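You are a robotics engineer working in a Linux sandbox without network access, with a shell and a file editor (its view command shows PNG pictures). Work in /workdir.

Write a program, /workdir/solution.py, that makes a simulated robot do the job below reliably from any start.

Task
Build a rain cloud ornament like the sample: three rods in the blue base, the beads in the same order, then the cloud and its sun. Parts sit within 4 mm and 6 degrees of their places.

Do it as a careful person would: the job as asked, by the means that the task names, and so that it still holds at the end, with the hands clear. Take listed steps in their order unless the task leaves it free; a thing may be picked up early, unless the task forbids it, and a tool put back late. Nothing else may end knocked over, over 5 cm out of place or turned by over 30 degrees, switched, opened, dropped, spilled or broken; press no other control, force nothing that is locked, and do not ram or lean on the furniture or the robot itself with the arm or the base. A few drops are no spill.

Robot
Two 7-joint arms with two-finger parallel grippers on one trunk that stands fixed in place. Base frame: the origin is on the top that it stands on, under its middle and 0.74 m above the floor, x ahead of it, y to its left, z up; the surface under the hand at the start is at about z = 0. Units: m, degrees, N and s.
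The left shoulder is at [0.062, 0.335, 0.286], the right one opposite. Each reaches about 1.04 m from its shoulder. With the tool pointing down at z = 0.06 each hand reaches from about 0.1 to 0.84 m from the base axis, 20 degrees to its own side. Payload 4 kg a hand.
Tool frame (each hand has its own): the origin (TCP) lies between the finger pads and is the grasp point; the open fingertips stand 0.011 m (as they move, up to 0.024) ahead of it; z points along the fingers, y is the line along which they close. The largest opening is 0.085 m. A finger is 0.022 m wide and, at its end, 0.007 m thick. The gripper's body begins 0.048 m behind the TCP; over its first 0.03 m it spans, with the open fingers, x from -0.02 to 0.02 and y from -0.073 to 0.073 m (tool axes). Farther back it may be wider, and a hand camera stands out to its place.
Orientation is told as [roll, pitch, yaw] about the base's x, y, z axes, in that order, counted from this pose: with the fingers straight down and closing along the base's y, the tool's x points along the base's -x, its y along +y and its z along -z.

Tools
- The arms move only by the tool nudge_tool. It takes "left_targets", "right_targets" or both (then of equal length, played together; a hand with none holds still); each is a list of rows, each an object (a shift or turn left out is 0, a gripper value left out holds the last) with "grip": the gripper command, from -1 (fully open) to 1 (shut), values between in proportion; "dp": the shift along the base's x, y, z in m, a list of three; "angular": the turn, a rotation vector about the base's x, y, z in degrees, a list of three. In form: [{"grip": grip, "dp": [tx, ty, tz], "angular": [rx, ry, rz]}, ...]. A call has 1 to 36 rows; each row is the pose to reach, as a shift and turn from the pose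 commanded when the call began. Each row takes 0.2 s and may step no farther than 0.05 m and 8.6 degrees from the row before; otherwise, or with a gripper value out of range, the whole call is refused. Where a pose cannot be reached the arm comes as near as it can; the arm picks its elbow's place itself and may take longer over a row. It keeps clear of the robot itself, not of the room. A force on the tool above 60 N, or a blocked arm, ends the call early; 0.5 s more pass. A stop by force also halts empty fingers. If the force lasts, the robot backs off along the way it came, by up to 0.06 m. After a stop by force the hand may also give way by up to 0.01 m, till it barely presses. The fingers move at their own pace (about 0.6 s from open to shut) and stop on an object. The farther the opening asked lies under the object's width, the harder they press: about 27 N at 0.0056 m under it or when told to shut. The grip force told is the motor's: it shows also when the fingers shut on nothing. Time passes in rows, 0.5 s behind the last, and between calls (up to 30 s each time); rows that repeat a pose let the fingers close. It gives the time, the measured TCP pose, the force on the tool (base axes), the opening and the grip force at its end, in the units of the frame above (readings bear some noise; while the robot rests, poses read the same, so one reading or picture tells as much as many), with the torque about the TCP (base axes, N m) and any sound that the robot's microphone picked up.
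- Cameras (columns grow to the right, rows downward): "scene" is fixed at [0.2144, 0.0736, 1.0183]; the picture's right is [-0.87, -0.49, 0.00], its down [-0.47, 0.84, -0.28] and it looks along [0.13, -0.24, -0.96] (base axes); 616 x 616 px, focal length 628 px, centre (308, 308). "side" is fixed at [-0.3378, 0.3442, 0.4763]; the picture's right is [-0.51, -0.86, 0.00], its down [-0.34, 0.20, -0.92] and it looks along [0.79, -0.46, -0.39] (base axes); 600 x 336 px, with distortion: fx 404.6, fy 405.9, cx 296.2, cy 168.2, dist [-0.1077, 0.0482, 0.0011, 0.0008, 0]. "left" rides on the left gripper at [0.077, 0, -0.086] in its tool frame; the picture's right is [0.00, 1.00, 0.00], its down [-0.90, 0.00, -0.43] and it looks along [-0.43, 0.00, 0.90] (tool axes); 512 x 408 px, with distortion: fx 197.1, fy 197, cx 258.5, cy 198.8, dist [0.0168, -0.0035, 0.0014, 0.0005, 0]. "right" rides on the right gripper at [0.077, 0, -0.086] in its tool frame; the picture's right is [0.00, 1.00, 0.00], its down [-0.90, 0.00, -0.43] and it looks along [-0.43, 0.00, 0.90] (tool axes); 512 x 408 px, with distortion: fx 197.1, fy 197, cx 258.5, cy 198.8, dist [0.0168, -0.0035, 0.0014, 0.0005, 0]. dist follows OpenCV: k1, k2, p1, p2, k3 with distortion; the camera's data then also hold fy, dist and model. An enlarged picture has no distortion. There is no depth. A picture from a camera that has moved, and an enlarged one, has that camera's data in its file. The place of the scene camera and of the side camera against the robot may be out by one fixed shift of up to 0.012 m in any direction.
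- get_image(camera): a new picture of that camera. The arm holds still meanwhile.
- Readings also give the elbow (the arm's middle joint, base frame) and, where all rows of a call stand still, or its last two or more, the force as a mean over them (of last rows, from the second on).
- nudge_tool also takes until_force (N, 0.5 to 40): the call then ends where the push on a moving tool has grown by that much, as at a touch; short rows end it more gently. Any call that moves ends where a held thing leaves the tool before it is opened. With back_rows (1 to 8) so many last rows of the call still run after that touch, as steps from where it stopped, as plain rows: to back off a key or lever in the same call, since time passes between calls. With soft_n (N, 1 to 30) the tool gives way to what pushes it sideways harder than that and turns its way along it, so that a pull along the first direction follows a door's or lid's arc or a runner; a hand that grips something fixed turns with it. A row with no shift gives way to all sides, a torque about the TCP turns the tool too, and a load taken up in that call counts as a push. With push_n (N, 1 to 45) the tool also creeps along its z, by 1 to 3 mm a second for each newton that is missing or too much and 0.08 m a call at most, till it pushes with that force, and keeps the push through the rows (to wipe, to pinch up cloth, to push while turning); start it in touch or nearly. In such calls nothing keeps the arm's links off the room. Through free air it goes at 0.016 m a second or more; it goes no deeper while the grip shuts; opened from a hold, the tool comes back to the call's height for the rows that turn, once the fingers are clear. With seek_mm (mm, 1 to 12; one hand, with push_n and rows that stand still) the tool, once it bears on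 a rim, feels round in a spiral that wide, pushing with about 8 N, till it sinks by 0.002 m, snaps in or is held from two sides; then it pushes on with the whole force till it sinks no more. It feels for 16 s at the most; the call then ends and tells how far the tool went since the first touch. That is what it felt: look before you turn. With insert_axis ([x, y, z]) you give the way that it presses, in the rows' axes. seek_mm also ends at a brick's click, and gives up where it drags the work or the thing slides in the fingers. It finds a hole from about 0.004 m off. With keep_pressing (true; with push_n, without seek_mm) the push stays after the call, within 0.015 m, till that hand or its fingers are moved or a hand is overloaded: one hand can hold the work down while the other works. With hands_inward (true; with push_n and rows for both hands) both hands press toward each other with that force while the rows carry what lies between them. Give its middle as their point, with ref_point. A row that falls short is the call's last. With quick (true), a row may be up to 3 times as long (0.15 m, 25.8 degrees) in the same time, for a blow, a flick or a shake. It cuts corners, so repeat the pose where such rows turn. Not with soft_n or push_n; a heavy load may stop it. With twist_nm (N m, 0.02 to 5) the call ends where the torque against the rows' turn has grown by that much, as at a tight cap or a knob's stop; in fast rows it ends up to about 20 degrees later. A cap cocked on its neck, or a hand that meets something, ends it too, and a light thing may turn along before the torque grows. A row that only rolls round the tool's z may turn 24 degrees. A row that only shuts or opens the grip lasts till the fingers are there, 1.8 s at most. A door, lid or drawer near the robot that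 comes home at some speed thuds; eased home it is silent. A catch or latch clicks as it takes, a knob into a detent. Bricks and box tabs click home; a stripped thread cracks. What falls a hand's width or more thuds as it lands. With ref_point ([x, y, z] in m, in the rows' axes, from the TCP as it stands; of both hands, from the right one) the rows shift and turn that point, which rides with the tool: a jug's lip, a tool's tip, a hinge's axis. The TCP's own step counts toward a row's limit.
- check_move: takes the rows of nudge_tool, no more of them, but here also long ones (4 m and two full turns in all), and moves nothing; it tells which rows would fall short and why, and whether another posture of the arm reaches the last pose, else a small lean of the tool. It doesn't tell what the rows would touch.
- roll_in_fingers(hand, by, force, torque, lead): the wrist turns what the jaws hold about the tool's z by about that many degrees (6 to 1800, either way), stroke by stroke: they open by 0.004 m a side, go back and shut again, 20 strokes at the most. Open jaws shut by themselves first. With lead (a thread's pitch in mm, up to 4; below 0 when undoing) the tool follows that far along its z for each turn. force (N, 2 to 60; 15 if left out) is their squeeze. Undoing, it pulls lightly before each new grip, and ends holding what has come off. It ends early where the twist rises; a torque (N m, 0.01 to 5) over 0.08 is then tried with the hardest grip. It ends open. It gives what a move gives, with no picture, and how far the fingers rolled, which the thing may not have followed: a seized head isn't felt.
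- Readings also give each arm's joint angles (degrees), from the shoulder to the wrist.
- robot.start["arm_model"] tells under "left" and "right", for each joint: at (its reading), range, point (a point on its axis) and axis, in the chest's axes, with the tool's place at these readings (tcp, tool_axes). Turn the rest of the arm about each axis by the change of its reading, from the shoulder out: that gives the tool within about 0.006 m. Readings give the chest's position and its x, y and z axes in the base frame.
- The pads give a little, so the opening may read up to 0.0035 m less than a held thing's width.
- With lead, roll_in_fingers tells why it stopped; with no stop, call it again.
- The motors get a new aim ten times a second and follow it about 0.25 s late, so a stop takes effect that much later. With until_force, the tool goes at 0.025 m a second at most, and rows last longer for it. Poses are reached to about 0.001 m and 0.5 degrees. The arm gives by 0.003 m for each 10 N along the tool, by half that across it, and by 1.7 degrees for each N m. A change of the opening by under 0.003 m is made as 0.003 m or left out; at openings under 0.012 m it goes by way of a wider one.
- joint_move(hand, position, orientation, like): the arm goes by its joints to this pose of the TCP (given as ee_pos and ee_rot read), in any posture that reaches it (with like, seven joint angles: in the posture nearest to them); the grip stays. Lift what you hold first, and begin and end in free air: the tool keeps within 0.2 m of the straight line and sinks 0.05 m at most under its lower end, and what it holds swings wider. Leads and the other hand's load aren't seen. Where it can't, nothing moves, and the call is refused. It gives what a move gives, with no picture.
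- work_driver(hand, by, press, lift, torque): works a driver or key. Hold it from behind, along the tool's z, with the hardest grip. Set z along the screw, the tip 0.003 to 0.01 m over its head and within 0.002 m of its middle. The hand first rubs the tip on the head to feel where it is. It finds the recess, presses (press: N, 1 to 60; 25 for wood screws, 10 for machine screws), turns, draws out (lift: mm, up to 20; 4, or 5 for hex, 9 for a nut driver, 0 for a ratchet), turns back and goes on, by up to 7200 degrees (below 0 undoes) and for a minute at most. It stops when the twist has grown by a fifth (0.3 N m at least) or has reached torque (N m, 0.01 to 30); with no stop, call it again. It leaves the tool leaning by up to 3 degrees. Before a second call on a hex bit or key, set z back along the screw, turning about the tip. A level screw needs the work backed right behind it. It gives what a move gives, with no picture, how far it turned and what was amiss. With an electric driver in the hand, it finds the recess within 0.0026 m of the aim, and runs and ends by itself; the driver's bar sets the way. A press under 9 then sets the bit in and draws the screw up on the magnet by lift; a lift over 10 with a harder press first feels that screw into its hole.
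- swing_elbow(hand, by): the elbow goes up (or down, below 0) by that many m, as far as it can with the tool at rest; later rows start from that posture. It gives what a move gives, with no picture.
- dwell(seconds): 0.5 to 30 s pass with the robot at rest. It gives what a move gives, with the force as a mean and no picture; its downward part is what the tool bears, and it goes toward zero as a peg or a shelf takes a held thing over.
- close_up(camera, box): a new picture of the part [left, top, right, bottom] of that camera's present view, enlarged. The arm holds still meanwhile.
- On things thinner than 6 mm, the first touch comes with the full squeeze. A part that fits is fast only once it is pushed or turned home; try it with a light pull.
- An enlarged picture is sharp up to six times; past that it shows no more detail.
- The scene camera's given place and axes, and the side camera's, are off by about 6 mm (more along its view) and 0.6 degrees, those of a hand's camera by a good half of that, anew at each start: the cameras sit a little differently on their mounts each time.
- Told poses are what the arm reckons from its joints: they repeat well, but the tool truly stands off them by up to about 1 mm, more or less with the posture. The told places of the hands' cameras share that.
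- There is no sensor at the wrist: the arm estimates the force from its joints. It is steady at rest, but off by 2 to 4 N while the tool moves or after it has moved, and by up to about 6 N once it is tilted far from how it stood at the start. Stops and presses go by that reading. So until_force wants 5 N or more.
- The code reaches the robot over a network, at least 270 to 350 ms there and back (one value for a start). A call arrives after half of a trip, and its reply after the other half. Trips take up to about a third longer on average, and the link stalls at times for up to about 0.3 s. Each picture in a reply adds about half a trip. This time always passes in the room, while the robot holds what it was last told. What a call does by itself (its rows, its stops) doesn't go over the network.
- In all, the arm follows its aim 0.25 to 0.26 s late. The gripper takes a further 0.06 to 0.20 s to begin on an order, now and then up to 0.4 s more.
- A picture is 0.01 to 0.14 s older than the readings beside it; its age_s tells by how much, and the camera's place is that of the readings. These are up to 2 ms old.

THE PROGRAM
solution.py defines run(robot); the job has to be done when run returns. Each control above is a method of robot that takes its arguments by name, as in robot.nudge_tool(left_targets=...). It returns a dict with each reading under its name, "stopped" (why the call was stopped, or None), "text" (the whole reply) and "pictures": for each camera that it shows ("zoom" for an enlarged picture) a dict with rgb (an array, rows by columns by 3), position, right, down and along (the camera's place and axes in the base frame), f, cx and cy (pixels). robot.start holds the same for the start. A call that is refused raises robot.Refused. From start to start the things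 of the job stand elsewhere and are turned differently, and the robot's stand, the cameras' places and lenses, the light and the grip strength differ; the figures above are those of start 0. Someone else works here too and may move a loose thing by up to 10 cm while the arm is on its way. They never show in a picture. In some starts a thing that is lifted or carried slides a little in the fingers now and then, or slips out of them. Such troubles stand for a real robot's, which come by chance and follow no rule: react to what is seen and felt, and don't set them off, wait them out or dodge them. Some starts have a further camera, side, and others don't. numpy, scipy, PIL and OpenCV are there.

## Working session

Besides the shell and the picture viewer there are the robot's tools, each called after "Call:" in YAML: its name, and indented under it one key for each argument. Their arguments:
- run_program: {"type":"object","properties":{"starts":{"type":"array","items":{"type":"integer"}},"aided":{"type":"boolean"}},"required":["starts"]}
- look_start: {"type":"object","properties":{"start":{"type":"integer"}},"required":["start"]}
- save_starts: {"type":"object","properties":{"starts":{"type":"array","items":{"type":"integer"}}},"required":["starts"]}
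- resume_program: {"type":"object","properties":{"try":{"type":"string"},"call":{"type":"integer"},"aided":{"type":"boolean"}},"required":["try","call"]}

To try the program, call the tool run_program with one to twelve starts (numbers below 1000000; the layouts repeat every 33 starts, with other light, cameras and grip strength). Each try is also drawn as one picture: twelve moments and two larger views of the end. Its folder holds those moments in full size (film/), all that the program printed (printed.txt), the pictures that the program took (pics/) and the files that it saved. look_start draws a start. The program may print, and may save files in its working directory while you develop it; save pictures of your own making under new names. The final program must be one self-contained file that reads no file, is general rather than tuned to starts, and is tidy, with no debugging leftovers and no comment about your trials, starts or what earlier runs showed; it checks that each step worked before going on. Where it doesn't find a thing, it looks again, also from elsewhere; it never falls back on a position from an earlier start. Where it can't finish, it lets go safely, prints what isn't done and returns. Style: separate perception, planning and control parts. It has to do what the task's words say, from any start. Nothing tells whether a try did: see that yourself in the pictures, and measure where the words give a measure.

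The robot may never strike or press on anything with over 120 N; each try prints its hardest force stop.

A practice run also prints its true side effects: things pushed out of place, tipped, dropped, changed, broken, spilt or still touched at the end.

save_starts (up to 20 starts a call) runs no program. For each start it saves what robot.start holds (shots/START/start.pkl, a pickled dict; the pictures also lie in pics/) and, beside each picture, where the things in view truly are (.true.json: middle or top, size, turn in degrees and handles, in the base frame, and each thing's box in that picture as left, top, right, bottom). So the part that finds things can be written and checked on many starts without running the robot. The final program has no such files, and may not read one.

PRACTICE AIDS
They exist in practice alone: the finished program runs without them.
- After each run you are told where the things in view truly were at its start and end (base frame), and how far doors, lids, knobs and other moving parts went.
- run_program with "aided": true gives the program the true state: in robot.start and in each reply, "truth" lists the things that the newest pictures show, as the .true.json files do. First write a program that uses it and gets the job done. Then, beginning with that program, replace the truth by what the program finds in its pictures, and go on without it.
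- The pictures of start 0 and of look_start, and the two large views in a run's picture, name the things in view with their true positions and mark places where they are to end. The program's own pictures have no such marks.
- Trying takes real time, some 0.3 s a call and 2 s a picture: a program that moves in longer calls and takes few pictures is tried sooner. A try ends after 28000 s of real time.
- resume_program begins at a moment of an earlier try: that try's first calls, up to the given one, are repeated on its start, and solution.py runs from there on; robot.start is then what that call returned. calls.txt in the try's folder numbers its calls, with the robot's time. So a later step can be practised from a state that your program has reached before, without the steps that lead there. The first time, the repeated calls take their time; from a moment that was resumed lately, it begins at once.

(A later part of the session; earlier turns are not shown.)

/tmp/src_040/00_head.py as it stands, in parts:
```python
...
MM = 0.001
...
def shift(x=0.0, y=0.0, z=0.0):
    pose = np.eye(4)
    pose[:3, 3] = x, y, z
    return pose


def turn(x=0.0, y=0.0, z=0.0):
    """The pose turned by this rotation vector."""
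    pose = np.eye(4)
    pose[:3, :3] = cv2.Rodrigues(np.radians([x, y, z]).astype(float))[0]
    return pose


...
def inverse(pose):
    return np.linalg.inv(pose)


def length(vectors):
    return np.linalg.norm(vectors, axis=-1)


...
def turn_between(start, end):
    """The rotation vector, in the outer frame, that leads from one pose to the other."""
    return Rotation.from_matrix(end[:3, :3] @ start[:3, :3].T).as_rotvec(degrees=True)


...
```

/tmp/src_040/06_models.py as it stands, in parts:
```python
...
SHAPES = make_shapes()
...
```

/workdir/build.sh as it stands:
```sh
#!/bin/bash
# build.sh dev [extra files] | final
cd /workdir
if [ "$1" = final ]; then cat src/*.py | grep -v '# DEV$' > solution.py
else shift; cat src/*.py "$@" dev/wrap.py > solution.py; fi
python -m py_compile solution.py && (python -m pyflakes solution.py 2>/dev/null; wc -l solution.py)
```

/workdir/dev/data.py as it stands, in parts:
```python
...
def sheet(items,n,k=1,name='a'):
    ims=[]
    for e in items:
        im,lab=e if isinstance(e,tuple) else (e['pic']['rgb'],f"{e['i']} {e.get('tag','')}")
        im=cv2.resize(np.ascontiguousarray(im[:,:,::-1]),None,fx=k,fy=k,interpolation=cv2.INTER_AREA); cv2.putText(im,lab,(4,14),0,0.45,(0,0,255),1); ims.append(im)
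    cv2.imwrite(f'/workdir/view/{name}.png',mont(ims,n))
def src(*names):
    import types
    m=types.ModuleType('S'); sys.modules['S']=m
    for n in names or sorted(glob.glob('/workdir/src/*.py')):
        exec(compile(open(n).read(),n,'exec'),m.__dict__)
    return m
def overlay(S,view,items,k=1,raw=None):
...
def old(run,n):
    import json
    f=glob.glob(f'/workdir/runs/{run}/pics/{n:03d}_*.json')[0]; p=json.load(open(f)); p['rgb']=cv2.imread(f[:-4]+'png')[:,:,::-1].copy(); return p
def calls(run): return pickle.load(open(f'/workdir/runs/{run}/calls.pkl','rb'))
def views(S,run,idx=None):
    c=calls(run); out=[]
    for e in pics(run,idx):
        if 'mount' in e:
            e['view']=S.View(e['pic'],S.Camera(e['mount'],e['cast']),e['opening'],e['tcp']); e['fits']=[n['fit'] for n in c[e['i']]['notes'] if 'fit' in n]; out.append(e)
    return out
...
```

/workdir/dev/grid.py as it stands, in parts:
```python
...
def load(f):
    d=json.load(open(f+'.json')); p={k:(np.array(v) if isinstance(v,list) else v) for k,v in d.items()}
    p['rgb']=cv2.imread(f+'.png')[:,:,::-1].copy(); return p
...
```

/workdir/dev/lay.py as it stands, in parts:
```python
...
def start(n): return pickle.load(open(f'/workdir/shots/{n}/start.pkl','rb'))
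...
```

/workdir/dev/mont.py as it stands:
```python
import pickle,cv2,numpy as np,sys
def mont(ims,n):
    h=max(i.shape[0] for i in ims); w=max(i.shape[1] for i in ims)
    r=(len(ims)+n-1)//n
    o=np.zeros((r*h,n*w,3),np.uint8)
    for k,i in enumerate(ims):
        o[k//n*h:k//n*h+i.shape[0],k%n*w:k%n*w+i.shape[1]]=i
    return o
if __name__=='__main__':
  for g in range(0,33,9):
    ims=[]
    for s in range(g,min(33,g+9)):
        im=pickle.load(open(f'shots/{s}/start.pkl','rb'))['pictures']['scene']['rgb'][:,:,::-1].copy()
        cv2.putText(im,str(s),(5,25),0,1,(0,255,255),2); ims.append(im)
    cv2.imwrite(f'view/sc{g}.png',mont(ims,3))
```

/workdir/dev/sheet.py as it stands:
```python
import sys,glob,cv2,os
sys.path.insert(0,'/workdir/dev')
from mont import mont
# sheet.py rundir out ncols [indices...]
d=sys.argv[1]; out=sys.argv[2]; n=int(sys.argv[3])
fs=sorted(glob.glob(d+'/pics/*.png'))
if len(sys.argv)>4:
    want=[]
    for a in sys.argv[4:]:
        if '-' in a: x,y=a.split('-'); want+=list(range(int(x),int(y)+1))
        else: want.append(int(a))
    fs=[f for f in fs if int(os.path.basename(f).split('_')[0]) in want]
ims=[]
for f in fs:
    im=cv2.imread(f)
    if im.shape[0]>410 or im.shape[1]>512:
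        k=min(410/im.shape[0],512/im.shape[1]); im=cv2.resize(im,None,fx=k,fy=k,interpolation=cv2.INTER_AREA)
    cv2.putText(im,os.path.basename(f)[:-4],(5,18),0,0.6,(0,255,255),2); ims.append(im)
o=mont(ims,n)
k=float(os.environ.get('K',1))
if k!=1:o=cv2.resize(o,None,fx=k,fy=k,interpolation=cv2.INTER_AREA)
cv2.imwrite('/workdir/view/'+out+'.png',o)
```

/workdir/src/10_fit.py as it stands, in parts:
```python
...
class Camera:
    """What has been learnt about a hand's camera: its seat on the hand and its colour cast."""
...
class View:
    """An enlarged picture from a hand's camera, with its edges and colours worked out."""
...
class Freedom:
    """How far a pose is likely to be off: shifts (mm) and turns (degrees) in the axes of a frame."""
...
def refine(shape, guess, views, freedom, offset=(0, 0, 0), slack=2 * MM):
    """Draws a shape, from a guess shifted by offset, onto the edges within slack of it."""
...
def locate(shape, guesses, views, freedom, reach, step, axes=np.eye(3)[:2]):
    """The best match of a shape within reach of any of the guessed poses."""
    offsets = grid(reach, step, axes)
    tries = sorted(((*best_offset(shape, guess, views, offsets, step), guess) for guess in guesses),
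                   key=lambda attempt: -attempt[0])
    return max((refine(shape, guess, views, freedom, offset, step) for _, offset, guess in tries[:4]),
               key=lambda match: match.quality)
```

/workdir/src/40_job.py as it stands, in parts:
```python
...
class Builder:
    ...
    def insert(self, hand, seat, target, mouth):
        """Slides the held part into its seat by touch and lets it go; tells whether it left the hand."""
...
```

Call:
run_program:
  starts: [400,401,402,403,404,405,406,407,408,409,431]

```text
start 400: the program ran to its end; ended at 665 s after 387 calls; force stops 0; side effects: none; picture: runs/045_start400/film.png
truly, at the start (base frame, m): ornament base middle [0.469, -0.174, 0.015], turned -174.0 degrees; raindrop bead middle [0.169, 0.178, 0.01], turned 104.0 degrees; raindrop bead middle [0.335, -0.031, 0.014], turned -72.0 degrees; raindrop bead middle [0.237, 0.216, 0.014], turned 24.0 degrees; raindrop bead middle [0.47, -0.095, 0.014], turned 136.0 degrees; raindrop bead middle [0.346, 0.221, 0.014], turned 97.0 degrees; raindrop bead middle [0.323, -0.181, 0.014], turned 156.0 degrees; raindrop bead middle [0.295, -0.251, 0.014], turned 67.0 degrees; raindrop bead middle [0.447, 0.017, 0.014], turned 46.0 degrees; raindrop bead middle [0.438, 0.077, 0.014], turned 127.0 degrees; brass rod middle [0.451, -0.279, 0.076], turned -89.0 degrees; brass rod middle [0.452, -0.324, 0.076], turned -89.0 degrees; brass rod middle [0.453, -0.369, 0.076], turned -89.0 degrees; plywood cloud middle [0.154, -0.197, 0.029], turned -100.0 degrees; plywood sun middle [0.409, -0.39, 0.039], turned -89.0 degrees; sample ornament middle [0.629, -0.388, 0.121], turned -55.0 degrees
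truly, at the end (base frame, m): ornament base middle [0.469, -0.174, 0.015], turned -174.0 degrees; raindrop bead middle [0.427, -0.178, 0.098], turned -110.0 degrees; raindrop bead middle [0.47, -0.174, 0.098], turned -92.0 degrees; raindrop bead middle [0.427, -0.178, 0.071], turned -45.0 degrees; raindrop bead middle [0.512, -0.169, 0.098], turned 85.0 degrees; raindrop bead middle [0.511, -0.169, 0.044], turned 29.0 degrees; raindrop bead middle [0.511, -0.169, 0.071], turned 138.0 degrees; raindrop bead middle [0.427, -0.179, 0.044], turned 90.0 degrees; raindrop bead middle [0.469, -0.174, 0.044], turned 25.0 degrees; raindrop bead middle [0.469, -0.173, 0.071], turned 91.0 degrees; brass rod middle [0.47, -0.173, 0.072], turned -84.0 degrees; brass rod middle [0.511, -0.169, 0.072], turned -98.0 degrees; brass rod middle [0.427, -0.178, 0.072], turned -52.0 degrees; plywood cloud middle [0.469, -0.173, 0.151], turned -174.0 degrees; plywood sun middle [0.428, -0.177, 0.172], turned 6.0 degrees; rod holder middle [0.402, -0.335, 0.02], turned -89.0 degrees
Setback: the fingers did not close on the white bead.
The ornament is built.

start 401: the program ran to its end; ended at 649 s after 398 calls; force stops 0; side effects: none; picture: runs/045_start401/film.png
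truly, at the start (base frame, m): ornament base middle [0.439, -0.171, 0.015], turned -161.0 degrees; raindrop bead middle [0.388, -0.035, 0.014], turned -86.0 degrees; raindrop bead middle [0.467, 0.079, 0.014], turned 158.0 degrees; raindrop bead middle [0.313, 0.222, 0.014], turned -112.0 degrees; raindrop bead middle [0.271, -0.171, 0.014], turned 0.0 degrees; raindrop bead middle [0.2, -0.223, 0.014], turned -71.0 degrees; raindrop bead middle [0.23, 0.147, 0.014], turned 24.0 degrees; raindrop bead middle [0.442, 0.157, 0.014], turned 105.0 degrees; raindrop bead middle [0.285, -0.227, 0.014], turned 2.0 degrees; raindrop bead middle [0.405, 0.206, 0.014], turned 54.0 degrees; brass rod middle [0.374, -0.362, 0.076], turned -101.0 degrees; brass rod middle [0.365, -0.406, 0.076], turned -101.0 degrees; brass rod middle [0.357, -0.45, 0.076], turned -101.0 degrees; plywood cloud middle [0.244, -0.28, 0.029], turned -174.0 degrees; plywood sun middle [0.309, -0.461, 0.039], turned -101.0 degrees; sample ornament middle [0.605, -0.353, 0.121], turned -85.0 degrees
truly, at the end (base frame, m): ornament base middle [0.439, -0.171, 0.015], turned -161.0 degrees; raindrop bead middle [0.439, -0.171, 0.071], turned -112.0 degrees; raindrop bead middle [0.439, -0.171, 0.098], turned 133.0 degrees; raindrop bead middle [0.438, -0.171, 0.044], turned -145.0 degrees; raindrop bead middle [0.479, -0.157, 0.098], turned -30.0 degrees; raindrop bead middle [0.4, -0.185, 0.098], turned -28.0 degrees; raindrop bead middle [0.399, -0.185, 0.044], turned 72.0 degrees; raindrop bead middle [0.478, -0.157, 0.071], turned 91.0 degrees; raindrop bead middle [0.399, -0.184, 0.071], turned 36.0 degrees; raindrop bead middle [0.478, -0.158, 0.044], turned 5.0 degrees; brass rod middle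 [0.439, -0.171, 0.072], turned -101.0 degrees; brass rod middle [0.479, -0.157, 0.072], turned -102.0 degrees; brass rod middle [0.399, -0.185, 0.072], turned -56.0 degrees; plywood cloud middle [0.439, -0.172, 0.151], turned -161.0 degrees; plywood sun middle [0.401, -0.185, 0.172], turned 19.0 degrees; bead board middle [0.335, 0.09, 0.01], turned -90.0 degrees
Setback: the right arm was stopped on its way.
The right hand has lost the white bead.
The ornament is built.

start 402: the program ran to its end; ended at 790 s after 440 calls; force stops 0; side effects: none; picture: runs/045_start402/film.png
truly, at the start (base frame, m): ornament base middle [0.364, 0.104, 0.015], turned 164.0 degrees; raindrop bead middle [-0.051, 0.066, 0.014], turned 40.0 degrees; raindrop bead middle [0.192, 0.145, 0.014], turned -178.0 degrees; raindrop bead middle [0.064, 0.185, 0.014], turned -168.0 degrees; raindrop bead middle [0.319, -0.06, 0.014], turned -44.0 degrees; raindrop bead middle [-0.028, 0.109, 0.014], turned -21.0 degrees; raindrop bead middle [0.164, -0.018, 0.014], turned 118.0 degrees; raindrop bead middle [0.425, -0.077, 0.014], turned -115.0 degrees; raindrop bead middle [0.177, 0.069, 0.026], turned 61.0 degrees; raindrop bead middle [0.218, -0.157, 0.014], turned 129.0 degrees; brass rod middle [0.411, -0.174, 0.076], turned -34.0 degrees; brass rod middle [0.448, -0.2, 0.076], turned -34.0 degrees; brass rod middle [0.485, -0.225, 0.076], turned -34.0 degrees; plywood cloud middle [0.294, -0.379, 0.029], turned -47.0 degrees; plywood sun middle [0.476, -0.273, 0.039], turned -34.0 degrees; rod holder middle [0.428, -0.247, 0.02], turned -34.0 degrees
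truly, at the end (base frame, m): ornament base middle [0.364, 0.104, 0.015], turned 164.0 degrees; raindrop bead middle [0.324, 0.117, 0.098], turned 116.0 degrees; raindrop bead middle [0.404, 0.093, 0.071], turned 136.0 degrees; raindrop bead middle [0.324, 0.116, 0.071], turned -129.0 degrees; raindrop bead middle [0.405, 0.093, 0.098], turned -54.0 degrees; raindrop bead middle [0.404, 0.093, 0.044], turned -35.0 degrees; raindrop bead middle [0.324, 0.116, 0.044], turned 99.0 degrees; raindrop bead middle [0.364, 0.105, 0.098], turned -95.0 degrees; raindrop bead middle [0.364, 0.105, 0.044], turned -24.0 degrees; raindrop bead middle [0.364, 0.105, 0.071], turned 169.0 degrees; brass rod middle [0.364, 0.105, 0.072], turned -17.0 degrees; brass rod middle [0.405, 0.093, 0.072], turned -15.0 degrees; brass rod middle [0.324, 0.116, 0.072], turned -15.0 degrees; plywood cloud middle [0.364, 0.105, 0.151], turned 164.0 degrees; plywood sun middle [0.325, 0.117, 0.172], turned -17.0 degrees; bead board middle [0.103, 0.088, 0.01], turned -45.0 degrees
Setback: the blue bead is not where it was.
Setback: the right arm was stopped on its way.
The right hand has lost the sun.
The ornament is built.

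start 403: the program ran to its end; ended at 659 s after 384 calls; force stops 0; side effects: none; picture: runs/045_start403/film.png
truly, at the start (base frame, m): ornament base middle [0.276, -0.212, 0.015], turned 155.0 degrees; raindrop bead middle [0.201, 0.182, 0.014], turned 98.0 degrees; raindrop bead middle [0.417, -0.011, 0.014], turned 52.0 degrees; raindrop bead middle [0.278, 0.226, 0.014], turned -39.0 degrees; raindrop bead middle [0.445, 0.178, 0.014], turned -79.0 degrees; raindrop bead middle [0.346, 0.204, 0.014], turned 164.0 degrees; raindrop bead middle [0.366, -0.072, 0.014], turned 120.0 degrees; raindrop bead middle [0.456, -0.176, 0.014], turned -135.0 degrees; raindrop bead middle [0.133, 0.0, 0.026], turned 147.0 degrees; raindrop bead middle [0.447, 0.11, 0.014], turned -154.0 degrees; brass rod middle [0.338, -0.355, 0.076], turned -98.0 degrees; brass rod middle [0.332, -0.4, 0.076], turned -98.0 degrees; brass rod middle [0.326, -0.445, 0.076], turned -98.0 degrees; plywood cloud middle [0.432, -0.283, 0.029], turned 62.0 degrees; plywood sun middle [0.279, -0.458, 0.039], turned -98.0 degrees; sample ornament middle [0.579, -0.336, 0.121], turned -92.0 degrees
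truly, at the end (base frame, m): ornament base middle [0.276, -0.212, 0.015], turned 155.0 degrees; raindrop bead middle [0.238, -0.195, 0.098], turned -46.0 degrees; raindrop bead middle [0.238, -0.195, 0.044], turned 14.0 degrees; raindrop bead middle [0.238, -0.196, 0.071], turned -37.0 degrees; raindrop bead middle [0.277, -0.212, 0.044], turned -124.0 degrees; raindrop bead middle [0.315, -0.23, 0.044], turned -143.0 degrees; raindrop bead middle [0.315, -0.23, 0.071], turned 108.0 degrees; raindrop bead middle [0.276, -0.213, 0.098], turned -122.0 degrees; raindrop bead middle [0.315, -0.23, 0.098], turned 158.0 degrees; raindrop bead middle [0.276, -0.213, 0.071], turned -175.0 degrees; brass rod middle [0.276, -0.213, 0.072], turned -100.0 degrees; brass rod middle [0.314, -0.23, 0.072], turned -70.0 degrees; brass rod middle [0.238, -0.195, 0.072], turned -54.0 degrees; plywood cloud middle [0.276, -0.213, 0.151], turned 155.0 degrees; plywood sun middle [0.239, -0.195, 0.172], turned -25.0 degrees; bead board middle [0.214, -0.014, 0.01], turned -64.0 degrees
Setback: the teal bead is not where it was.
The ornament is built.

start 404: the program ran to its end; ended at 745 s after 411 calls; force stops 0; side effects: none; picture: runs/045_start404/film.png
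truly, at the start (base frame, m): ornament base middle [0.312, -0.082, 0.015], turned -93.0 degrees; raindrop bead middle [0.219, -0.058, 0.014], turned 58.0 degrees; raindrop bead middle [0.415, -0.011, 0.014], turned 84.0 degrees; raindrop bead middle [0.42, 0.102, 0.014], turned -4.0 degrees; raindrop bead middle [0.346, 0.142, 0.014], turned -103.0 degrees; raindrop bead middle [0.227, -0.172, 0.014], turned -42.0 degrees; raindrop bead middle [0.402, 0.177, 0.014], turned 164.0 degrees; raindrop bead middle [0.307, 0.277, 0.014], turned -99.0 degrees; raindrop bead middle [0.254, 0.163, 0.026], turned 76.0 degrees; raindrop bead middle [0.199, -0.111, 0.014], turned -39.0 degrees; brass rod middle [0.345, -0.288, 0.076], turned -86.0 degrees; brass rod middle [0.348, -0.333, 0.076], turned -86.0 degrees; brass rod middle [0.352, -0.378, 0.076], turned -86.0 degrees; plywood cloud middle [0.465, -0.122, 0.029], turned 34.0 degrees; plywood sun middle [0.308, -0.401, 0.039], turned -86.0 degrees; sample ornament middle [0.551, -0.355, 0.121], turned -70.0 degrees
truly, at the end (base frame, m): ornament base middle [0.312, -0.083, 0.015], turned -93.0 degrees; raindrop bead middle [0.312, -0.082, 0.071], turned 20.0 degrees; raindrop bead middle [0.313, -0.082, 0.098], turned 65.0 degrees; raindrop bead middle [0.312, -0.082, 0.044], turned -18.0 degrees; raindrop bead middle [0.315, -0.041, 0.098], turned -129.0 degrees; raindrop bead middle [0.309, -0.125, 0.098], turned -11.0 degrees; raindrop bead middle [0.315, -0.04, 0.071], turned 168.0 degrees; raindrop bead middle [0.31, -0.124, 0.044], turned -110.0 degrees; raindrop bead middle [0.31, -0.125, 0.071], turned 95.0 degrees; raindrop bead middle [0.314, -0.04, 0.044], turned -59.0 degrees; brass rod middle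 [0.312, -0.083, 0.072], turned -79.0 degrees; brass rod middle [0.315, -0.041, 0.072], turned -77.0 degrees; brass rod middle [0.31, -0.125, 0.072], turned -34.0 degrees; plywood cloud middle [0.313, -0.084, 0.151], turned -93.0 degrees; plywood sun middle [0.311, -0.125, 0.172], turned -93.0 degrees; bead board middle [0.254, 0.14, 0.01], turned -77.0 degrees
Setback: the right arm was stopped on its way.
The right hand has lost the teal bead.
The ornament is built.

start 405: the program ran to its end; ended at 652 s after 372 calls; force stops 0; side effects: none; picture: runs/045_start405/film.png
truly, at the start (base frame, m): ornament base middle [0.385, -0.062, 0.015], turned -176.0 degrees; raindrop bead middle [0.43, 0.136, 0.014], turned 75.0 degrees; raindrop bead middle [0.291, 0.138, 0.026], turned -71.0 degrees; raindrop bead middle [0.245, 0.194, 0.014], turned -174.0 degrees; raindrop bead middle [0.434, 0.084, 0.01], turned -80.0 degrees; raindrop bead middle [0.257, -0.109, 0.014], turned 89.0 degrees; raindrop bead middle [0.38, 0.208, 0.014], turned -164.0 degrees; raindrop bead middle [0.465, -0.185, 0.014], turned 78.0 degrees; raindrop bead middle [0.299, -0.205, 0.014], turned -46.0 degrees; raindrop bead middle [0.403, -0.159, 0.014], turned -19.0 degrees; brass rod middle [0.4, -0.315, 0.076], turned -89.0 degrees; brass rod middle [0.401, -0.36, 0.076], turned -89.0 degrees; brass rod middle [0.402, -0.405, 0.076], turned -89.0 degrees; plywood cloud middle [0.234, -0.229, 0.029], turned 105.0 degrees; plywood sun middle [0.358, -0.426, 0.039], turned -89.0 degrees; bead board middle [0.324, 0.082, 0.01], turned -89.0 degrees
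truly, at the end (base frame, m): ornament base middle [0.385, -0.062, 0.015], turned -176.0 degrees; raindrop bead middle [0.386, -0.061, 0.071], turned 79.0 degrees; raindrop bead middle [0.344, -0.065, 0.044], turned -87.0 degrees; raindrop bead middle [0.386, -0.062, 0.044], turned 138.0 degrees; raindrop bead middle [0.344, -0.064, 0.071], turned -131.0 degrees; raindrop bead middle [0.344, -0.064, 0.098], turned 25.0 degrees; raindrop bead middle [0.428, -0.058, 0.071], turned 172.0 degrees; raindrop bead middle [0.386, -0.061, 0.098], turned 100.0 degrees; raindrop bead middle [0.428, -0.057, 0.098], turned -50.0 degrees; raindrop bead middle [0.427, -0.059, 0.044], turned 52.0 degrees; brass rod middle [0.386, -0.061, 0.072], turned -85.0 degrees; brass rod middle [0.428, -0.058, 0.072], turned -84.0 degrees; brass rod middle [0.344, -0.065, 0.072], turned -85.0 degrees; plywood cloud middle [0.386, -0.06, 0.151], turned -175.0 degrees; plywood sun middle [0.345, -0.063, 0.172], turned 5.0 degrees; bead board middle [0.324, 0.082, 0.01], turned -89.0 degrees
The ornament is built.

start 406: the program ran to its end; ended at 667 s after 380 calls; force stops 0; side effects: none; picture: runs/045_start406/film.png
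truly, at the start (base frame, m): ornament base middle [0.375, -0.362, 0.015], turned -115.0 degrees; raindrop bead middle [0.2, -0.138, 0.014], turned 95.0 degrees; raindrop bead middle [0.377, -0.006, 0.014], turned -80.0 degrees; raindrop bead middle [0.172, 0.057, 0.026], turned 163.0 degrees; raindrop bead middle [0.325, -0.086, 0.014], turned -28.0 degrees; raindrop bead middle [0.136, -0.16, 0.014], turned 2.0 degrees; raindrop bead middle [0.338, -0.176, 0.014], turned 136.0 degrees; raindrop bead middle [0.26, 0.159, 0.014], turned 90.0 degrees; raindrop bead middle [0.378, -0.097, 0.014], turned 74.0 degrees; raindrop bead middle [0.201, 0.137, 0.026], turned -24.0 degrees; brass rod middle [0.254, -0.398, 0.076], turned -91.0 degrees; brass rod middle [0.254, -0.443, 0.076], turned -91.0 degrees; brass rod middle [0.253, -0.488, 0.076], turned -91.0 degrees; plywood cloud middle [0.156, -0.271, 0.029], turned -108.0 degrees; plywood sun middle [0.208, -0.507, 0.039], turned -91.0 degrees; sample ornament middle [0.523, -0.384, 0.121], turned -84.0 degrees
truly, at the end (base frame, m): ornament base middle [0.375, -0.362, 0.015], turned -115.0 degrees; raindrop bead middle [0.393, -0.324, 0.044], turned 85.0 degrees; raindrop bead middle [0.376, -0.361, 0.098], turned -99.0 degrees; raindrop bead middle [0.358, -0.4, 0.071], turned 95.0 degrees; raindrop bead middle [0.394, -0.324, 0.098], turned -23.0 degrees; raindrop bead middle [0.358, -0.401, 0.098], turned -152.0 degrees; raindrop bead middle [0.358, -0.4, 0.044], turned 153.0 degrees; raindrop bead middle [0.393, -0.324, 0.071], turned 77.0 degrees; raindrop bead middle [0.375, -0.362, 0.044], turned 62.0 degrees; raindrop bead middle [0.375, -0.362, 0.071], turned -91.0 degrees; brass rod middle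 [0.376, -0.362, 0.072], turned -84.0 degrees; brass rod middle [0.393, -0.324, 0.072], turned -85.0 degrees; brass rod middle [0.358, -0.4, 0.072], turned -41.0 degrees; plywood cloud middle [0.376, -0.363, 0.151], turned -115.0 degrees; plywood sun middle [0.359, -0.4, 0.172], turned -114.0 degrees; sample ornament middle [0.523, -0.384, 0.121], turned -84.0 degrees
The ornament is built.

start 407: the program ran to its end; ended at 636 s after 379 calls; force stops 0; side effects: none; picture: runs/045_start407/film.png
truly, at the start (base frame, m): ornament base middle [0.328, -0.14, 0.015], turned 111.0 degrees; raindrop bead middle [0.224, -0.037, 0.014], turned 163.0 degrees; raindrop bead middle [0.197, 0.209, 0.014], turned 148.0 degrees; raindrop bead middle [0.15, 0.133, 0.026], turned -127.0 degrees; raindrop bead middle [0.115, -0.213, 0.014], turned 15.0 degrees; raindrop bead middle [0.282, 0.147, 0.026], turned 50.0 degrees; raindrop bead middle [0.054, 0.176, 0.014], turned 104.0 degrees; raindrop bead middle [0.251, -0.255, 0.014], turned 165.0 degrees; raindrop bead middle [0.147, -0.162, 0.014], turned -128.0 degrees; raindrop bead middle [0.046, -0.221, 0.014], turned 16.0 degrees; brass rod middle [0.339, -0.38, 0.076], turned -109.0 degrees; brass rod middle [0.324, -0.422, 0.076], turned -109.0 degrees; brass rod middle [0.31, -0.465, 0.076], turned -109.0 degrees; plywood cloud middle [0.145, -0.455, 0.029], turned 81.0 degrees; plywood sun middle [0.261, -0.469, 0.039], turned -109.0 degrees; sample ornament middle [0.492, -0.306, 0.121], turned -87.0 degrees
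truly, at the end (base frame, m): ornament base middle [0.328, -0.14, 0.015], turned 111.0 degrees; raindrop bead middle [0.344, -0.179, 0.044], turned -160.0 degrees; raindrop bead middle [0.329, -0.139, 0.098], turned 154.0 degrees; raindrop bead middle [0.328, -0.14, 0.044], turned 173.0 degrees; raindrop bead middle [0.313, -0.1, 0.071], turned -76.0 degrees; raindrop bead middle [0.329, -0.14, 0.071], turned 18.0 degrees; raindrop bead middle [0.343, -0.18, 0.071], turned 52.0 degrees; raindrop bead middle [0.314, -0.101, 0.044], turned -159.0 degrees; raindrop bead middle [0.343, -0.18, 0.098], turned -119.0 degrees; raindrop bead middle [0.314, -0.1, 0.098], turned 32.0 degrees; brass rod middle [0.329, -0.14, 0.072], turned -100.0 degrees; brass rod middle [0.343, -0.179, 0.072], turned -70.0 degrees; brass rod middle [0.314, -0.1, 0.072], turned -10.0 degrees; plywood cloud middle [0.328, -0.139, 0.151], turned 111.0 degrees; plywood sun middle [0.314, -0.1, 0.172], turned -69.0 degrees; sample ornament middle [0.492, -0.306, 0.121], turned -87.0 degrees
The ornament is built.

start 408: the program ran to its end; ended at 17 s after 9 calls; force stops 0; side effects: none; picture: runs/045_start408/film.png
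truly, at the start (base frame, m): ornament base middle [0.229, -0.226, 0.015], turned 8.0 degrees; raindrop bead middle [0.38, -0.115, 0.014], turned -71.0 degrees; raindrop bead middle [0.471, 0.184, 0.014], turned 117.0 degrees; raindrop bead middle [0.238, 0.094, 0.026], turned -79.0 degrees; raindrop bead middle [0.272, -0.104, 0.014], turned -57.0 degrees; raindrop bead middle [0.417, -0.032, 0.014], turned 66.0 degrees; raindrop bead middle [0.371, -0.002, 0.014], turned 83.0 degrees; raindrop bead middle [0.459, 0.059, 0.014], turned -122.0 degrees; raindrop bead middle [0.206, -0.14, 0.014], turned -82.0 degrees; raindrop bead middle [0.348, -0.253, 0.014], turned -24.0 degrees; brass rod middle [0.361, -0.373, 0.076], turned -119.0 degrees; brass rod middle [0.34, -0.412, 0.076], turned -119.0 degrees; brass rod middle [0.318, -0.451, 0.076], turned -119.0 degrees; plywood cloud middle [0.47, -0.377, 0.029], turned -31.0 degrees; plywood sun middle [0.269, -0.447, 0.039], turned -119.0 degrees; rod holder middle [0.291, -0.397, 0.02], turned -119.0 degrees
truly, at the end (base frame, m): ornament base middle [0.229, -0.226, 0.015], turned 8.0 degrees; raindrop bead middle [0.38, -0.115, 0.014], turned -71.0 degrees; raindrop bead middle [0.471, 0.184, 0.014], turned 117.0 degrees; raindrop bead middle [0.238, 0.094, 0.026], turned -79.0 degrees; raindrop bead middle [0.272, -0.104, 0.014], turned -57.0 degrees; raindrop bead middle [0.417, -0.032, 0.014], turned 66.0 degrees; raindrop bead middle [0.371, -0.002, 0.014], turned 83.0 degrees; raindrop bead middle [0.459, 0.059, 0.014], turned -122.0 degrees; raindrop bead middle [0.206, -0.14, 0.014], turned -82.0 degrees; raindrop bead middle [0.348, -0.253, 0.014], turned -24.0 degrees; brass rod middle [0.361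, -0.373, 0.076], turned -119.0 degrees; brass rod middle [0.34, -0.412, 0.076], turned -119.0 degrees; brass rod middle [0.318, -0.451, 0.076], turned -119.0 degrees; plywood cloud middle [0.47, -0.377, 0.029], turned -31.0 degrees; plywood sun middle [0.269, -0.447, 0.039], turned -119.0 degrees; rod holder middle [0.291, -0.397, 0.02], turned -119.0 degrees
Not done: the whole ornament (the left camera doesn't see its fingers)

start 409: the program ran to its end; ended at 933 s after 492 calls; force stops 0; side effects: none; picture: runs/045_start409/film.png
truly, at the start (base frame, m): ornament base middle [0.149, -0.188, 0.015], turned -5.0 degrees; raindrop bead middle [0.436, -0.03, 0.014], turned 33.0 degrees; raindrop bead middle [0.479, 0.085, 0.014], turned -15.0 degrees; raindrop bead middle [0.323, 0.162, 0.026], turned -73.0 degrees; raindrop bead middle [0.316, -0.186, 0.014], turned 76.0 degrees; raindrop bead middle [0.447, -0.109, 0.014], turned 172.0 degrees; raindrop bead middle [0.252, -0.096, 0.014], turned 172.0 degrees; raindrop bead middle [0.325, -0.014, 0.014], turned -41.0 degrees; raindrop bead middle [0.376, 0.214, 0.014], turned 110.0 degrees; raindrop bead middle [0.474, -0.195, 0.014], turned 17.0 degrees; brass rod middle [0.5, -0.311, 0.076], turned -117.0 degrees; brass rod middle [0.48, -0.351, 0.076], turned -117.0 degrees; brass rod middle [0.459, -0.391, 0.076], turned -117.0 degrees; plywood cloud middle [0.198, -0.356, 0.029], turned -132.0 degrees; plywood sun middle [0.41, -0.389, 0.039], turned -117.0 degrees; bead board middle [0.367, 0.097, 0.01], turned -94.0 degrees
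truly, at the end (base frame, m): ornament base middle [0.149, -0.188, 0.015], turned -5.0 degrees; raindrop bead middle [0.106, -0.184, 0.044], turned 16.0 degrees; raindrop bead middle [0.19, -0.192, 0.044], turned -69.0 degrees; raindrop bead middle [0.148, -0.188, 0.044], turned -164.0 degrees; raindrop bead middle [0.107, -0.184, 0.098], turned 167.0 degrees; raindrop bead middle [0.149, -0.189, 0.071], turned 103.0 degrees; raindrop bead middle [0.149, -0.188, 0.098], turned -176.0 degrees; raindrop bead middle [0.107, -0.184, 0.071], turned -26.0 degrees; raindrop bead middle [0.191, -0.193, 0.071], turned 20.0 degrees; raindrop bead middle [0.191, -0.193, 0.098], turned 4.0 degrees; brass rod middle [0.107, -0.184, 0.072], turned -172.0 degrees; brass rod middle [0.191, -0.192, 0.072], turned 12.0 degrees; brass rod middle [0.149, -0.188, 0.072], turned 10.0 degrees; plywood cloud middle [0.15, -0.189, 0.151], turned -5.0 degrees; plywood sun middle [0.191, -0.192, 0.172], turned 175.0 degrees; bead board middle [0.367, 0.097, 0.01], turned -94.0 degrees
Setback: the right arm was stopped on its way.
The right hand has lost the rod.
Setback: the left arm was stopped on its way.
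The left hand has lost the rod.
Setback: the left arm was stopped on its way.
The left hand has lost the blue bead.
The ornament is built.

start 431: the program ran to its end; ended at 749 s after 414 calls; force stops 0; side effects: none; picture: runs/045_start431/film.png
truly, at the start (base frame, m): ornament base middle [0.232, -0.126, 0.015], turned 131.0 degrees; raindrop bead middle [0.418, 0.103, 0.014], turned 164.0 degrees; raindrop bead middle [0.302, -0.009, 0.014], turned -105.0 degrees; raindrop bead middle [0.12, 0.188, 0.01], turned 159.0 degrees; raindrop bead middle [0.428, 0.039, 0.014], turned -101.0 degrees; raindrop bead middle [0.354, -0.082, 0.014], turned 106.0 degrees; raindrop bead middle [0.417, -0.14, 0.014], turned 40.0 degrees; raindrop bead middle [0.422, -0.055, 0.014], turned -52.0 degrees; raindrop bead middle [0.425, 0.173, 0.014], turned -84.0 degrees; raindrop bead middle [0.335, 0.251, 0.014], turned -76.0 degrees; brass rod middle [0.255, -0.28, 0.076], turned -98.0 degrees; brass rod middle [0.249, -0.325, 0.076], turned -98.0 degrees; brass rod middle [0.243, -0.37, 0.076], turned -98.0 degrees; plywood cloud middle [0.375, -0.273, 0.029], turned 61.0 degrees; plywood sun middle [0.196, -0.383, 0.039], turned -98.0 degrees; sample ornament middle [0.578, -0.121, 0.121], turned -72.0 degrees
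truly, at the end (base frame, m): ornament base middle [0.232, -0.126, 0.015], turned 131.0 degrees; raindrop bead middle [0.26, -0.158, 0.044], turned 130.0 degrees; raindrop bead middle [0.204, -0.095, 0.044], turned -109.0 degrees; raindrop bead middle [0.204, -0.095, 0.071], turned 29.0 degrees; raindrop bead middle [0.231, -0.126, 0.044], turned -97.0 degrees; raindrop bead middle [0.231, -0.127, 0.071], turned 104.0 degrees; raindrop bead middle [0.259, -0.158, 0.071], turned 61.0 degrees; raindrop bead middle [0.231, -0.127, 0.098], turned -55.0 degrees; raindrop bead middle [0.26, -0.159, 0.098], turned -120.0 degrees; raindrop bead middle [0.205, -0.096, 0.098], turned -119.0 degrees; brass rod middle [0.231, -0.127, 0.072], turned -93.0 degrees; brass rod middle [0.259, -0.158, 0.072], turned -93.0 degrees; brass rod middle [0.204, -0.095, 0.072], turned -92.0 degrees; plywood cloud middle [0.231, -0.127, 0.151], turned 131.0 degrees; plywood sun middle [0.204, -0.096, 0.172], turned -49.0 degrees; bead board middle [0.165, 0.096, 0.01], turned -72.0 degrees
Setback: the fingers did not close on the white bead.
The ornament is built.
```

```bash
cd /workdir && cat runs/045_start408/calls.txt && ls runs/045_start408/pics/*.png && K=0.75 python dev/sheet.py runs/045_start408 a 4 && sed -n '/^def finger_shape/,/^def make_shapes/p' solution.py && sed -n '/    def draw_in/,/    def make_way/p' solution.py
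```

```text
1 0.2 s get_image
2 0.7 s get_image
3 1.1 s close_up
4 4.1 s nudge_tool
5 5.5 s joint_move
6 13.7 s joint_move
7 14.0 s close_up
8 15.4 s nudge_tool
9 16.4 s nudge_tool
runs/045_start408/pics/000_left.png
runs/045_start408/pics/000_right.png
runs/045_start408/pics/000_scene.png
runs/045_start408/pics/000_side.png
runs/045_start408/pics/001_left.png
runs/045_start408/pics/002_right.png
runs/045_start408/pics/003_zoom.png
runs/045_start408/pics/009_zoom.png
def finger_shape():
    """The pads of the wide open fingers and the ridge of the palm, in the tool frame."""
    pad = plate(np.vstack([[(-11.9, -26.1), (12.5, -26.1)], arc(3.4, 2.8, 9.1, 0, 90, 6),
                           arc(-2.8, 2.8, 9.1, 90, 180, 6)]), 5.1, 1.5)
    ridge = np.array([(10.65, y, -49.1 if y else -51.2) for y in (-14.7, -7.4, 0, 7.4, 14.7)])
    return pad.at(shift(y=45.7 * MM)) + pad.at(shift(y=-45.7 * MM)) + wire(ridge, 1)


def make_shapes():
    def draw_in(self, hand):
        """Brings a hand from where it starts up and toward its own shoulder, which no wall can bar."""
        outward = (hand.aim[:3, 3] - hand.arm.shoulder) * (1, 1, 0)
        above = raised(hand.aim, 0.04)
        high = shift(*(unit(outward) * min(0, 0.36 - length(outward)))) @ raised(hand.aim, 0.44 - hand.aim[2, 3])
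        hand.follow(straight_line(hand.aim, above) + straight_line(above, high), WIDE_OPEN)
        hand.set_posture(np.clip(hand.posture(), Arm.LOW, Arm.HIGH))
        hand.travel(hand.posture(), np.r_[hand.posture()[0], high_posture(hand.arm, 0)[1:]])

    def make_way(self, idle, postures, outward=False):
```

View /workdir/view/a.png

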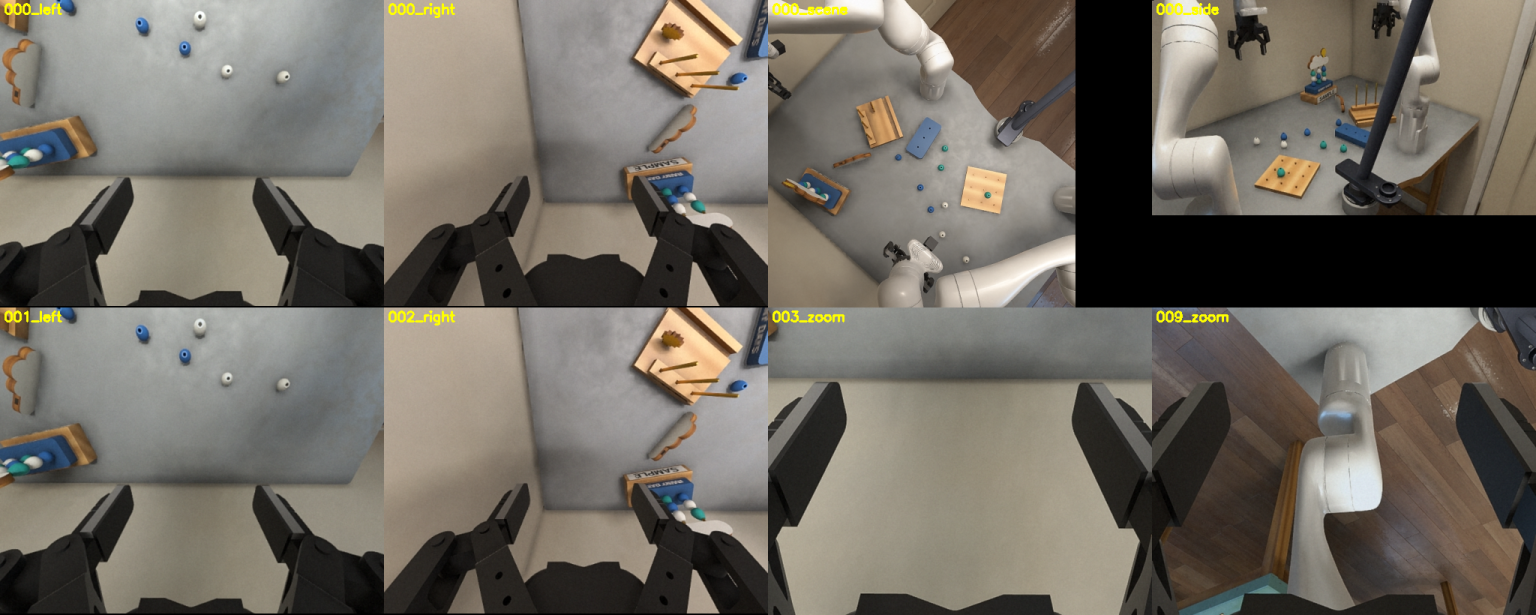

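Call:
save_starts:
  starts: [408]

```text
shots/408: start.pkl, pics/000_scene.true.json, pics/000_right.true.json, pics/000_left.true.json, pics/000_side.true.json
```

```bash
cd /workdir && cat > /tmp/c1.py <<'E'
import sys,time; sys.path.insert(0,'/workdir/dev')
from data import *
S=src(); MM=S.MM
def view(p):
    v=S.View(p,S.Camera(S.MOUNT,np.zeros(3)),0.085,np.zeros(3)); v.screens=v.screens[:0]; return v
def cal(v,depth,reach):
    cam=v.pose; g=[S.shift(*(cam[:3,2]*d))@v.tool for d in np.arange(-depth,depth+1,2)*MM]
    m=S.locate(S.SHAPES['fingers'],g,[v],S.Freedom((5,5,7),(.5,.5,.5),cam),reach,.8*MM,cam[:3,:2].T)
    rel=S.inverse(S.MOUNT)@S.inverse(m.pose)@cam
    return m,rel[:3,3]*1000,S.turn_between(np.eye(4),rel)
ims=[]
for n in (3,9):
    p=old('045_start408',n); v=view(p)
    for depth,reach in ((14,.012),(30,.02)):
        t=time.time(); m,a,b=cal(v,depth,reach); print(n,depth,round(m.quality,2),m.count,a,b,round(time.time()-t,2))
    ims.append((overlay(S,v,[(S.SHAPES['fingers'],m.pose)],1,p['rgb']),str(n)))
sheet(ims,2,1)
M={}
for f in glob.glob('runs/0[234]*/calls.pkl'):
    c=pickle.load(open(f,'rb'))
    for x in c[:40]:
        for n in x['notes']:
            if 'mount' in n and 'hand' in n: M[f.split('start')[1].split('/')[0],n['hand']]=n['mount']
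A=np.array([np.r_[(S.inverse(S.MOUNT)@m)[:3,3]*1000,S.turn_between(np.eye(4),S.inverse(S.MOUNT)@m)] for m in M.values()])
print(len(A),'mean',A.mean(0),'sd',A.std(0),'min',A.min(0),'max',A.max(0))
st=pickle.load(open('shots/408/start.pkl','rb'))
for h in ('left','right'):
    p=st['pictures'][h]; print(h,p['f'],p['cx'],p['cy'],np.array(p['position'])-st[h+'_ee_pos'],st[h+'_ee_rot'],p['along'])
E
python /tmp/c1.py
```

```text
3 14 0.49 263 [ 0.76  1.91 13.48] [ 0.03 -0.06 -0.09] 0.17
3 30 0.84 247 [ 0.92  1.24 16.31] [ 0.57 -0.19 -0.15] 0.7
9 14 0.45 262 [ 0.92  1.48 13.75] [-0.24 -0.14 -0.05] 0.17
9 30 0.8 247 [ 1.02  1.25 16.29] [ 0.58 -0.22 -0.11] 0.69
158 mean [-0.16 -0.29 -0.46  0.06 -0.04 -0.02] sd [1.78 1.87 3.81 0.21 0.19 0.19] min [-4.91 -5.22 -8.51 -0.44 -0.62 -0.44] max [ 5.56  4.07 10.35  0.77  0.49  0.53]
left 197.1 258.5 198.8 [-0.08  0.    0.09] [0.0, -0.1, 0.0] [ 0.43  0.   -0.9 ]
right 197.1 258.5 198.8 [-0.08 -0.    0.09] [-0.1, -0.1, 0.0] [ 0.43  0.   -0.9 ]
```

View /workdir/view/a.png

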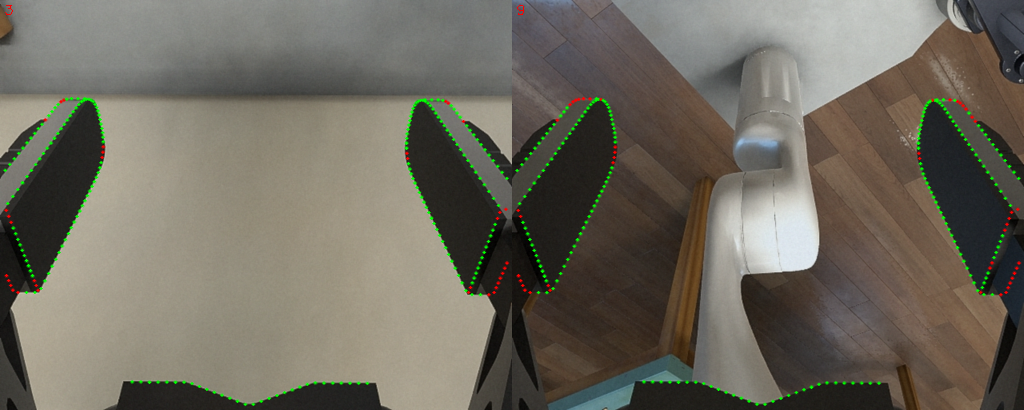

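```bash
cd /workdir && cat > dev/t_calib.py <<'E'
import sys,time; sys.path.insert(0,'/workdir/dev')
from data import *
S=src(); MM=S.MM; rng=np.random.default_rng(int(sys.argv[1]))
def cal(v,depth,reach,again):
    cam=v.pose; v.screens=v.screens[:0]
    g=[S.shift(*(cam[:3,2]*d))@v.tool for d in np.arange(-depth,depth+1,2)*MM]; F=S.Freedom((5,5,7),(.5,.5,.5),cam)
    m=S.locate(S.SHAPES['fingers'],g,[v],F,reach,.8*MM,cam[:3,:2].T)
    if again: m=max(m,S.refine(S.SHAPES['fingers'],m.pose,[v],F,slack=again*MM),key=lambda x:x.quality)
    return m.quality,S.inverse(m.pose)@cam
R={}
for f in sorted(f for p in sys.argv[2:] for f in glob.glob(f'runs/{p}*/calls.pkl')):
    run=f.split('/')[1]; c=calls(run); final={n['hand']:n['mount'] for x in c[:40] for n in x['notes'] if 'mount' in n}
    for e in views(S,run,list(range(3,14))):
        if c[e['i']]['args']['box'][1]==0: continue
        v=e['view']; true=final[e['hand']]
        err=S.shift(*np.clip(rng.normal(0,2,3),-5,5)*(1.8,1.8,3.8)*MM)@S.turn(*np.clip(rng.normal(0,2,3),-5,5)*0.2)
        for key in ((14,.012,0),(26,.016,0),(26,.016,2)):
            v.camera.mount=true@err; q,m=cal(v,*key); d=S.inverse(true)@m
            R.setdefault(key,[]).append((q,S.length((m@S.inverse(true))[:3,3])*1000,S.length(S.turn_between(np.eye(4),d))))
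for k,r in R.items():
    r=np.array(r); ok=r[:,0]>.6; print(k,len(r),'fails',(~ok).sum(),'q',np.percentile(r[:,0],(0,5,50)),'err at tcp',np.percentile(r[ok,1],(50,95,100)),'deg',np.percentile(r[ok,2],(50,95,100)))
E
(timeout 560 python dev/t_calib.py 1 031 032 & timeout 560 python dev/t_calib.py 2 033 025; wait)
```

```text
(14, 0.012, 0) 87 fails 3 q [0.4  0.68 0.77] err at tcp [0.05 0.1  0.23] deg [0.11 0.21 0.29]
(26, 0.016, 0) 87 fails 0 q [0.67 0.71 0.77] err at tcp [0.05 0.1  0.13] deg [0.11 0.2  0.28]
(26, 0.016, 2) 87 fails 0 q [0.67 0.71 0.77] err at tcp [0.04 0.09 0.13] deg [0.07 0.19 0.21]
(14, 0.012, 0) 91 fails 5 q [0.43 0.62 0.75] err at tcp [0.04 0.1  0.11] deg [0.11 0.2  0.25]
(26, 0.016, 0) 91 fails 0 q [0.7  0.72 0.76] err at tcp [0.04 0.1  0.11] deg [0.11 0.21 0.28]
(26, 0.016, 2) 91 fails 0 q [0.7  0.72 0.76] err at tcp [0.04 0.1  0.11] deg [0.05 0.19 0.25]
```

```bash
cd /workdir && f=$(grep -l "np.arange(-14, 15, 2)" src/*.py) && python - "$f" <<'E'
import sys
p=sys.argv[1]; s=open(p).read()
for a,b in (("np.arange(-14, 15, 2)","np.arange(-26, 27, 2)"),("0.012, 0.8 * MM, camera[:3, :2].T)","0.016, 0.8 * MM, camera[:3, :2].T)")):
    assert s.count(a)==1; s=s.replace(a,b)
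open(p,'w').write(s)
E
./build.sh final && diff /tmp/final_045.py solution.py; cp solution.py /tmp/final_046.py; df -h /workdir | tail -1
```

```text
2364 solution.py
869c869
<     guesses = [shift(*(camera[:3, 2] * depth)) @ view.tool for depth in np.arange(-14, 15, 2) * MM]
---
>     guesses = [shift(*(camera[:3, 2] * depth)) @ view.tool for depth in np.arange(-26, 27, 2) * MM]
871c871
<                    0.012, 0.8 * MM, camera[:3, :2].T)
---
>                    0.016, 0.8 * MM, camera[:3, :2].T)
/dev/vda        252G   11G   71G  13% /
```

Call:
save_starts:
  starts: [1000,1001,1002,1003,1004,1005,1006,1007,1008,1009,1010,1011,1012,1013,1014,1015,1016,1017,1018,1019]

```text
shots/1000: start.pkl, pics/000_scene.true.json, pics/000_right.true.json, pics/000_left.true.json, pics/000_side.true.json
shots/1001: start.pkl, pics/000_scene.true.json, pics/000_right.true.json, pics/000_left.true.json, pics/000_side.true.json
shots/1002: start.pkl, pics/000_scene.true.json, pics/000_right.true.json, pics/000_left.true.json, pics/000_side.true.json
shots/1003: start.pkl, pics/000_scene.true.json, pics/000_right.true.json, pics/000_left.true.json, pics/000_side.true.json
shots/1004: start.pkl, pics/000_scene.true.json, pics/000_right.true.json, pics/000_left.true.json, pics/000_side.true.json
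shots/1005: start.pkl, pics/000_scene.true.json, pics/000_right.true.json, pics/000_left.true.json, pics/000_side.true.json
shots/1006: start.pkl, pics/000_scene.true.json, pics/000_right.true.json, pics/000_left.true.json, pics/000_side.true.json
shots/1007: start.pkl, pics/000_scene.true.json, pics/000_right.true.json, pics/000_left.true.json, pics/000_side.true.json
shots/1008: start.pkl, pics/000_scene.true.json, pics/000_right.true.json, pics/000_left.true.json, pics/000_side.true.json
shots/1009: start.pkl, pics/000_scene.true.json, pics/000_right.true.json, pics/000_left.true.json, pics/000_side.true.json
shots/1010: start.pkl, pics/000_scene.true.json, pics/000_right.true.json, pics/000_left.true.json, pics/000_side.true.json
shots/1011: start.pkl, pics/000_scene.true.json, pics/000_right.true.json, pics/000_left.true.json, pics/000_side.true.json
shots/1012: start.pkl, pics/000_scene.true.json, pics/000_right.true.json, pics/000_left.true.json, pics/000_side.true.json
shots/1013: start.pkl, pics/000_scene.true.json, pics/000_right.true.json, pics/000_left.true.json, pics/000_side.true.json
shots/1014: start.pkl, pics/000_scene.true.json, pics/000_right.true.json, pics/000_left.true.json, pics/000_side.true.json
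shots/1015: start.pkl, pics/000_scene.true.json, pics/000_right.true.json, pics/000_left.true.json, pics/000_side.true.json
shots/1016: start.pkl, pics/000_scene.true.json, pics/000_right.true.json, pics/000_left.true.json, pics/000_side.true.json
shots/1017: start.pkl, pics/000_scene.true.json, pics/000_right.true.json, pics/000_left.true.json, pics/000_side.true.json
shots/1018: start.pkl, pics/000_scene.true.json, pics/000_right.true.json, pics/000_left.true.json, pics/000_side.true.json
shots/1019: start.pkl, pics/000_scene.true.json, pics/000_right.true.json, pics/000_left.true.json, pics/000_side.true.json
```

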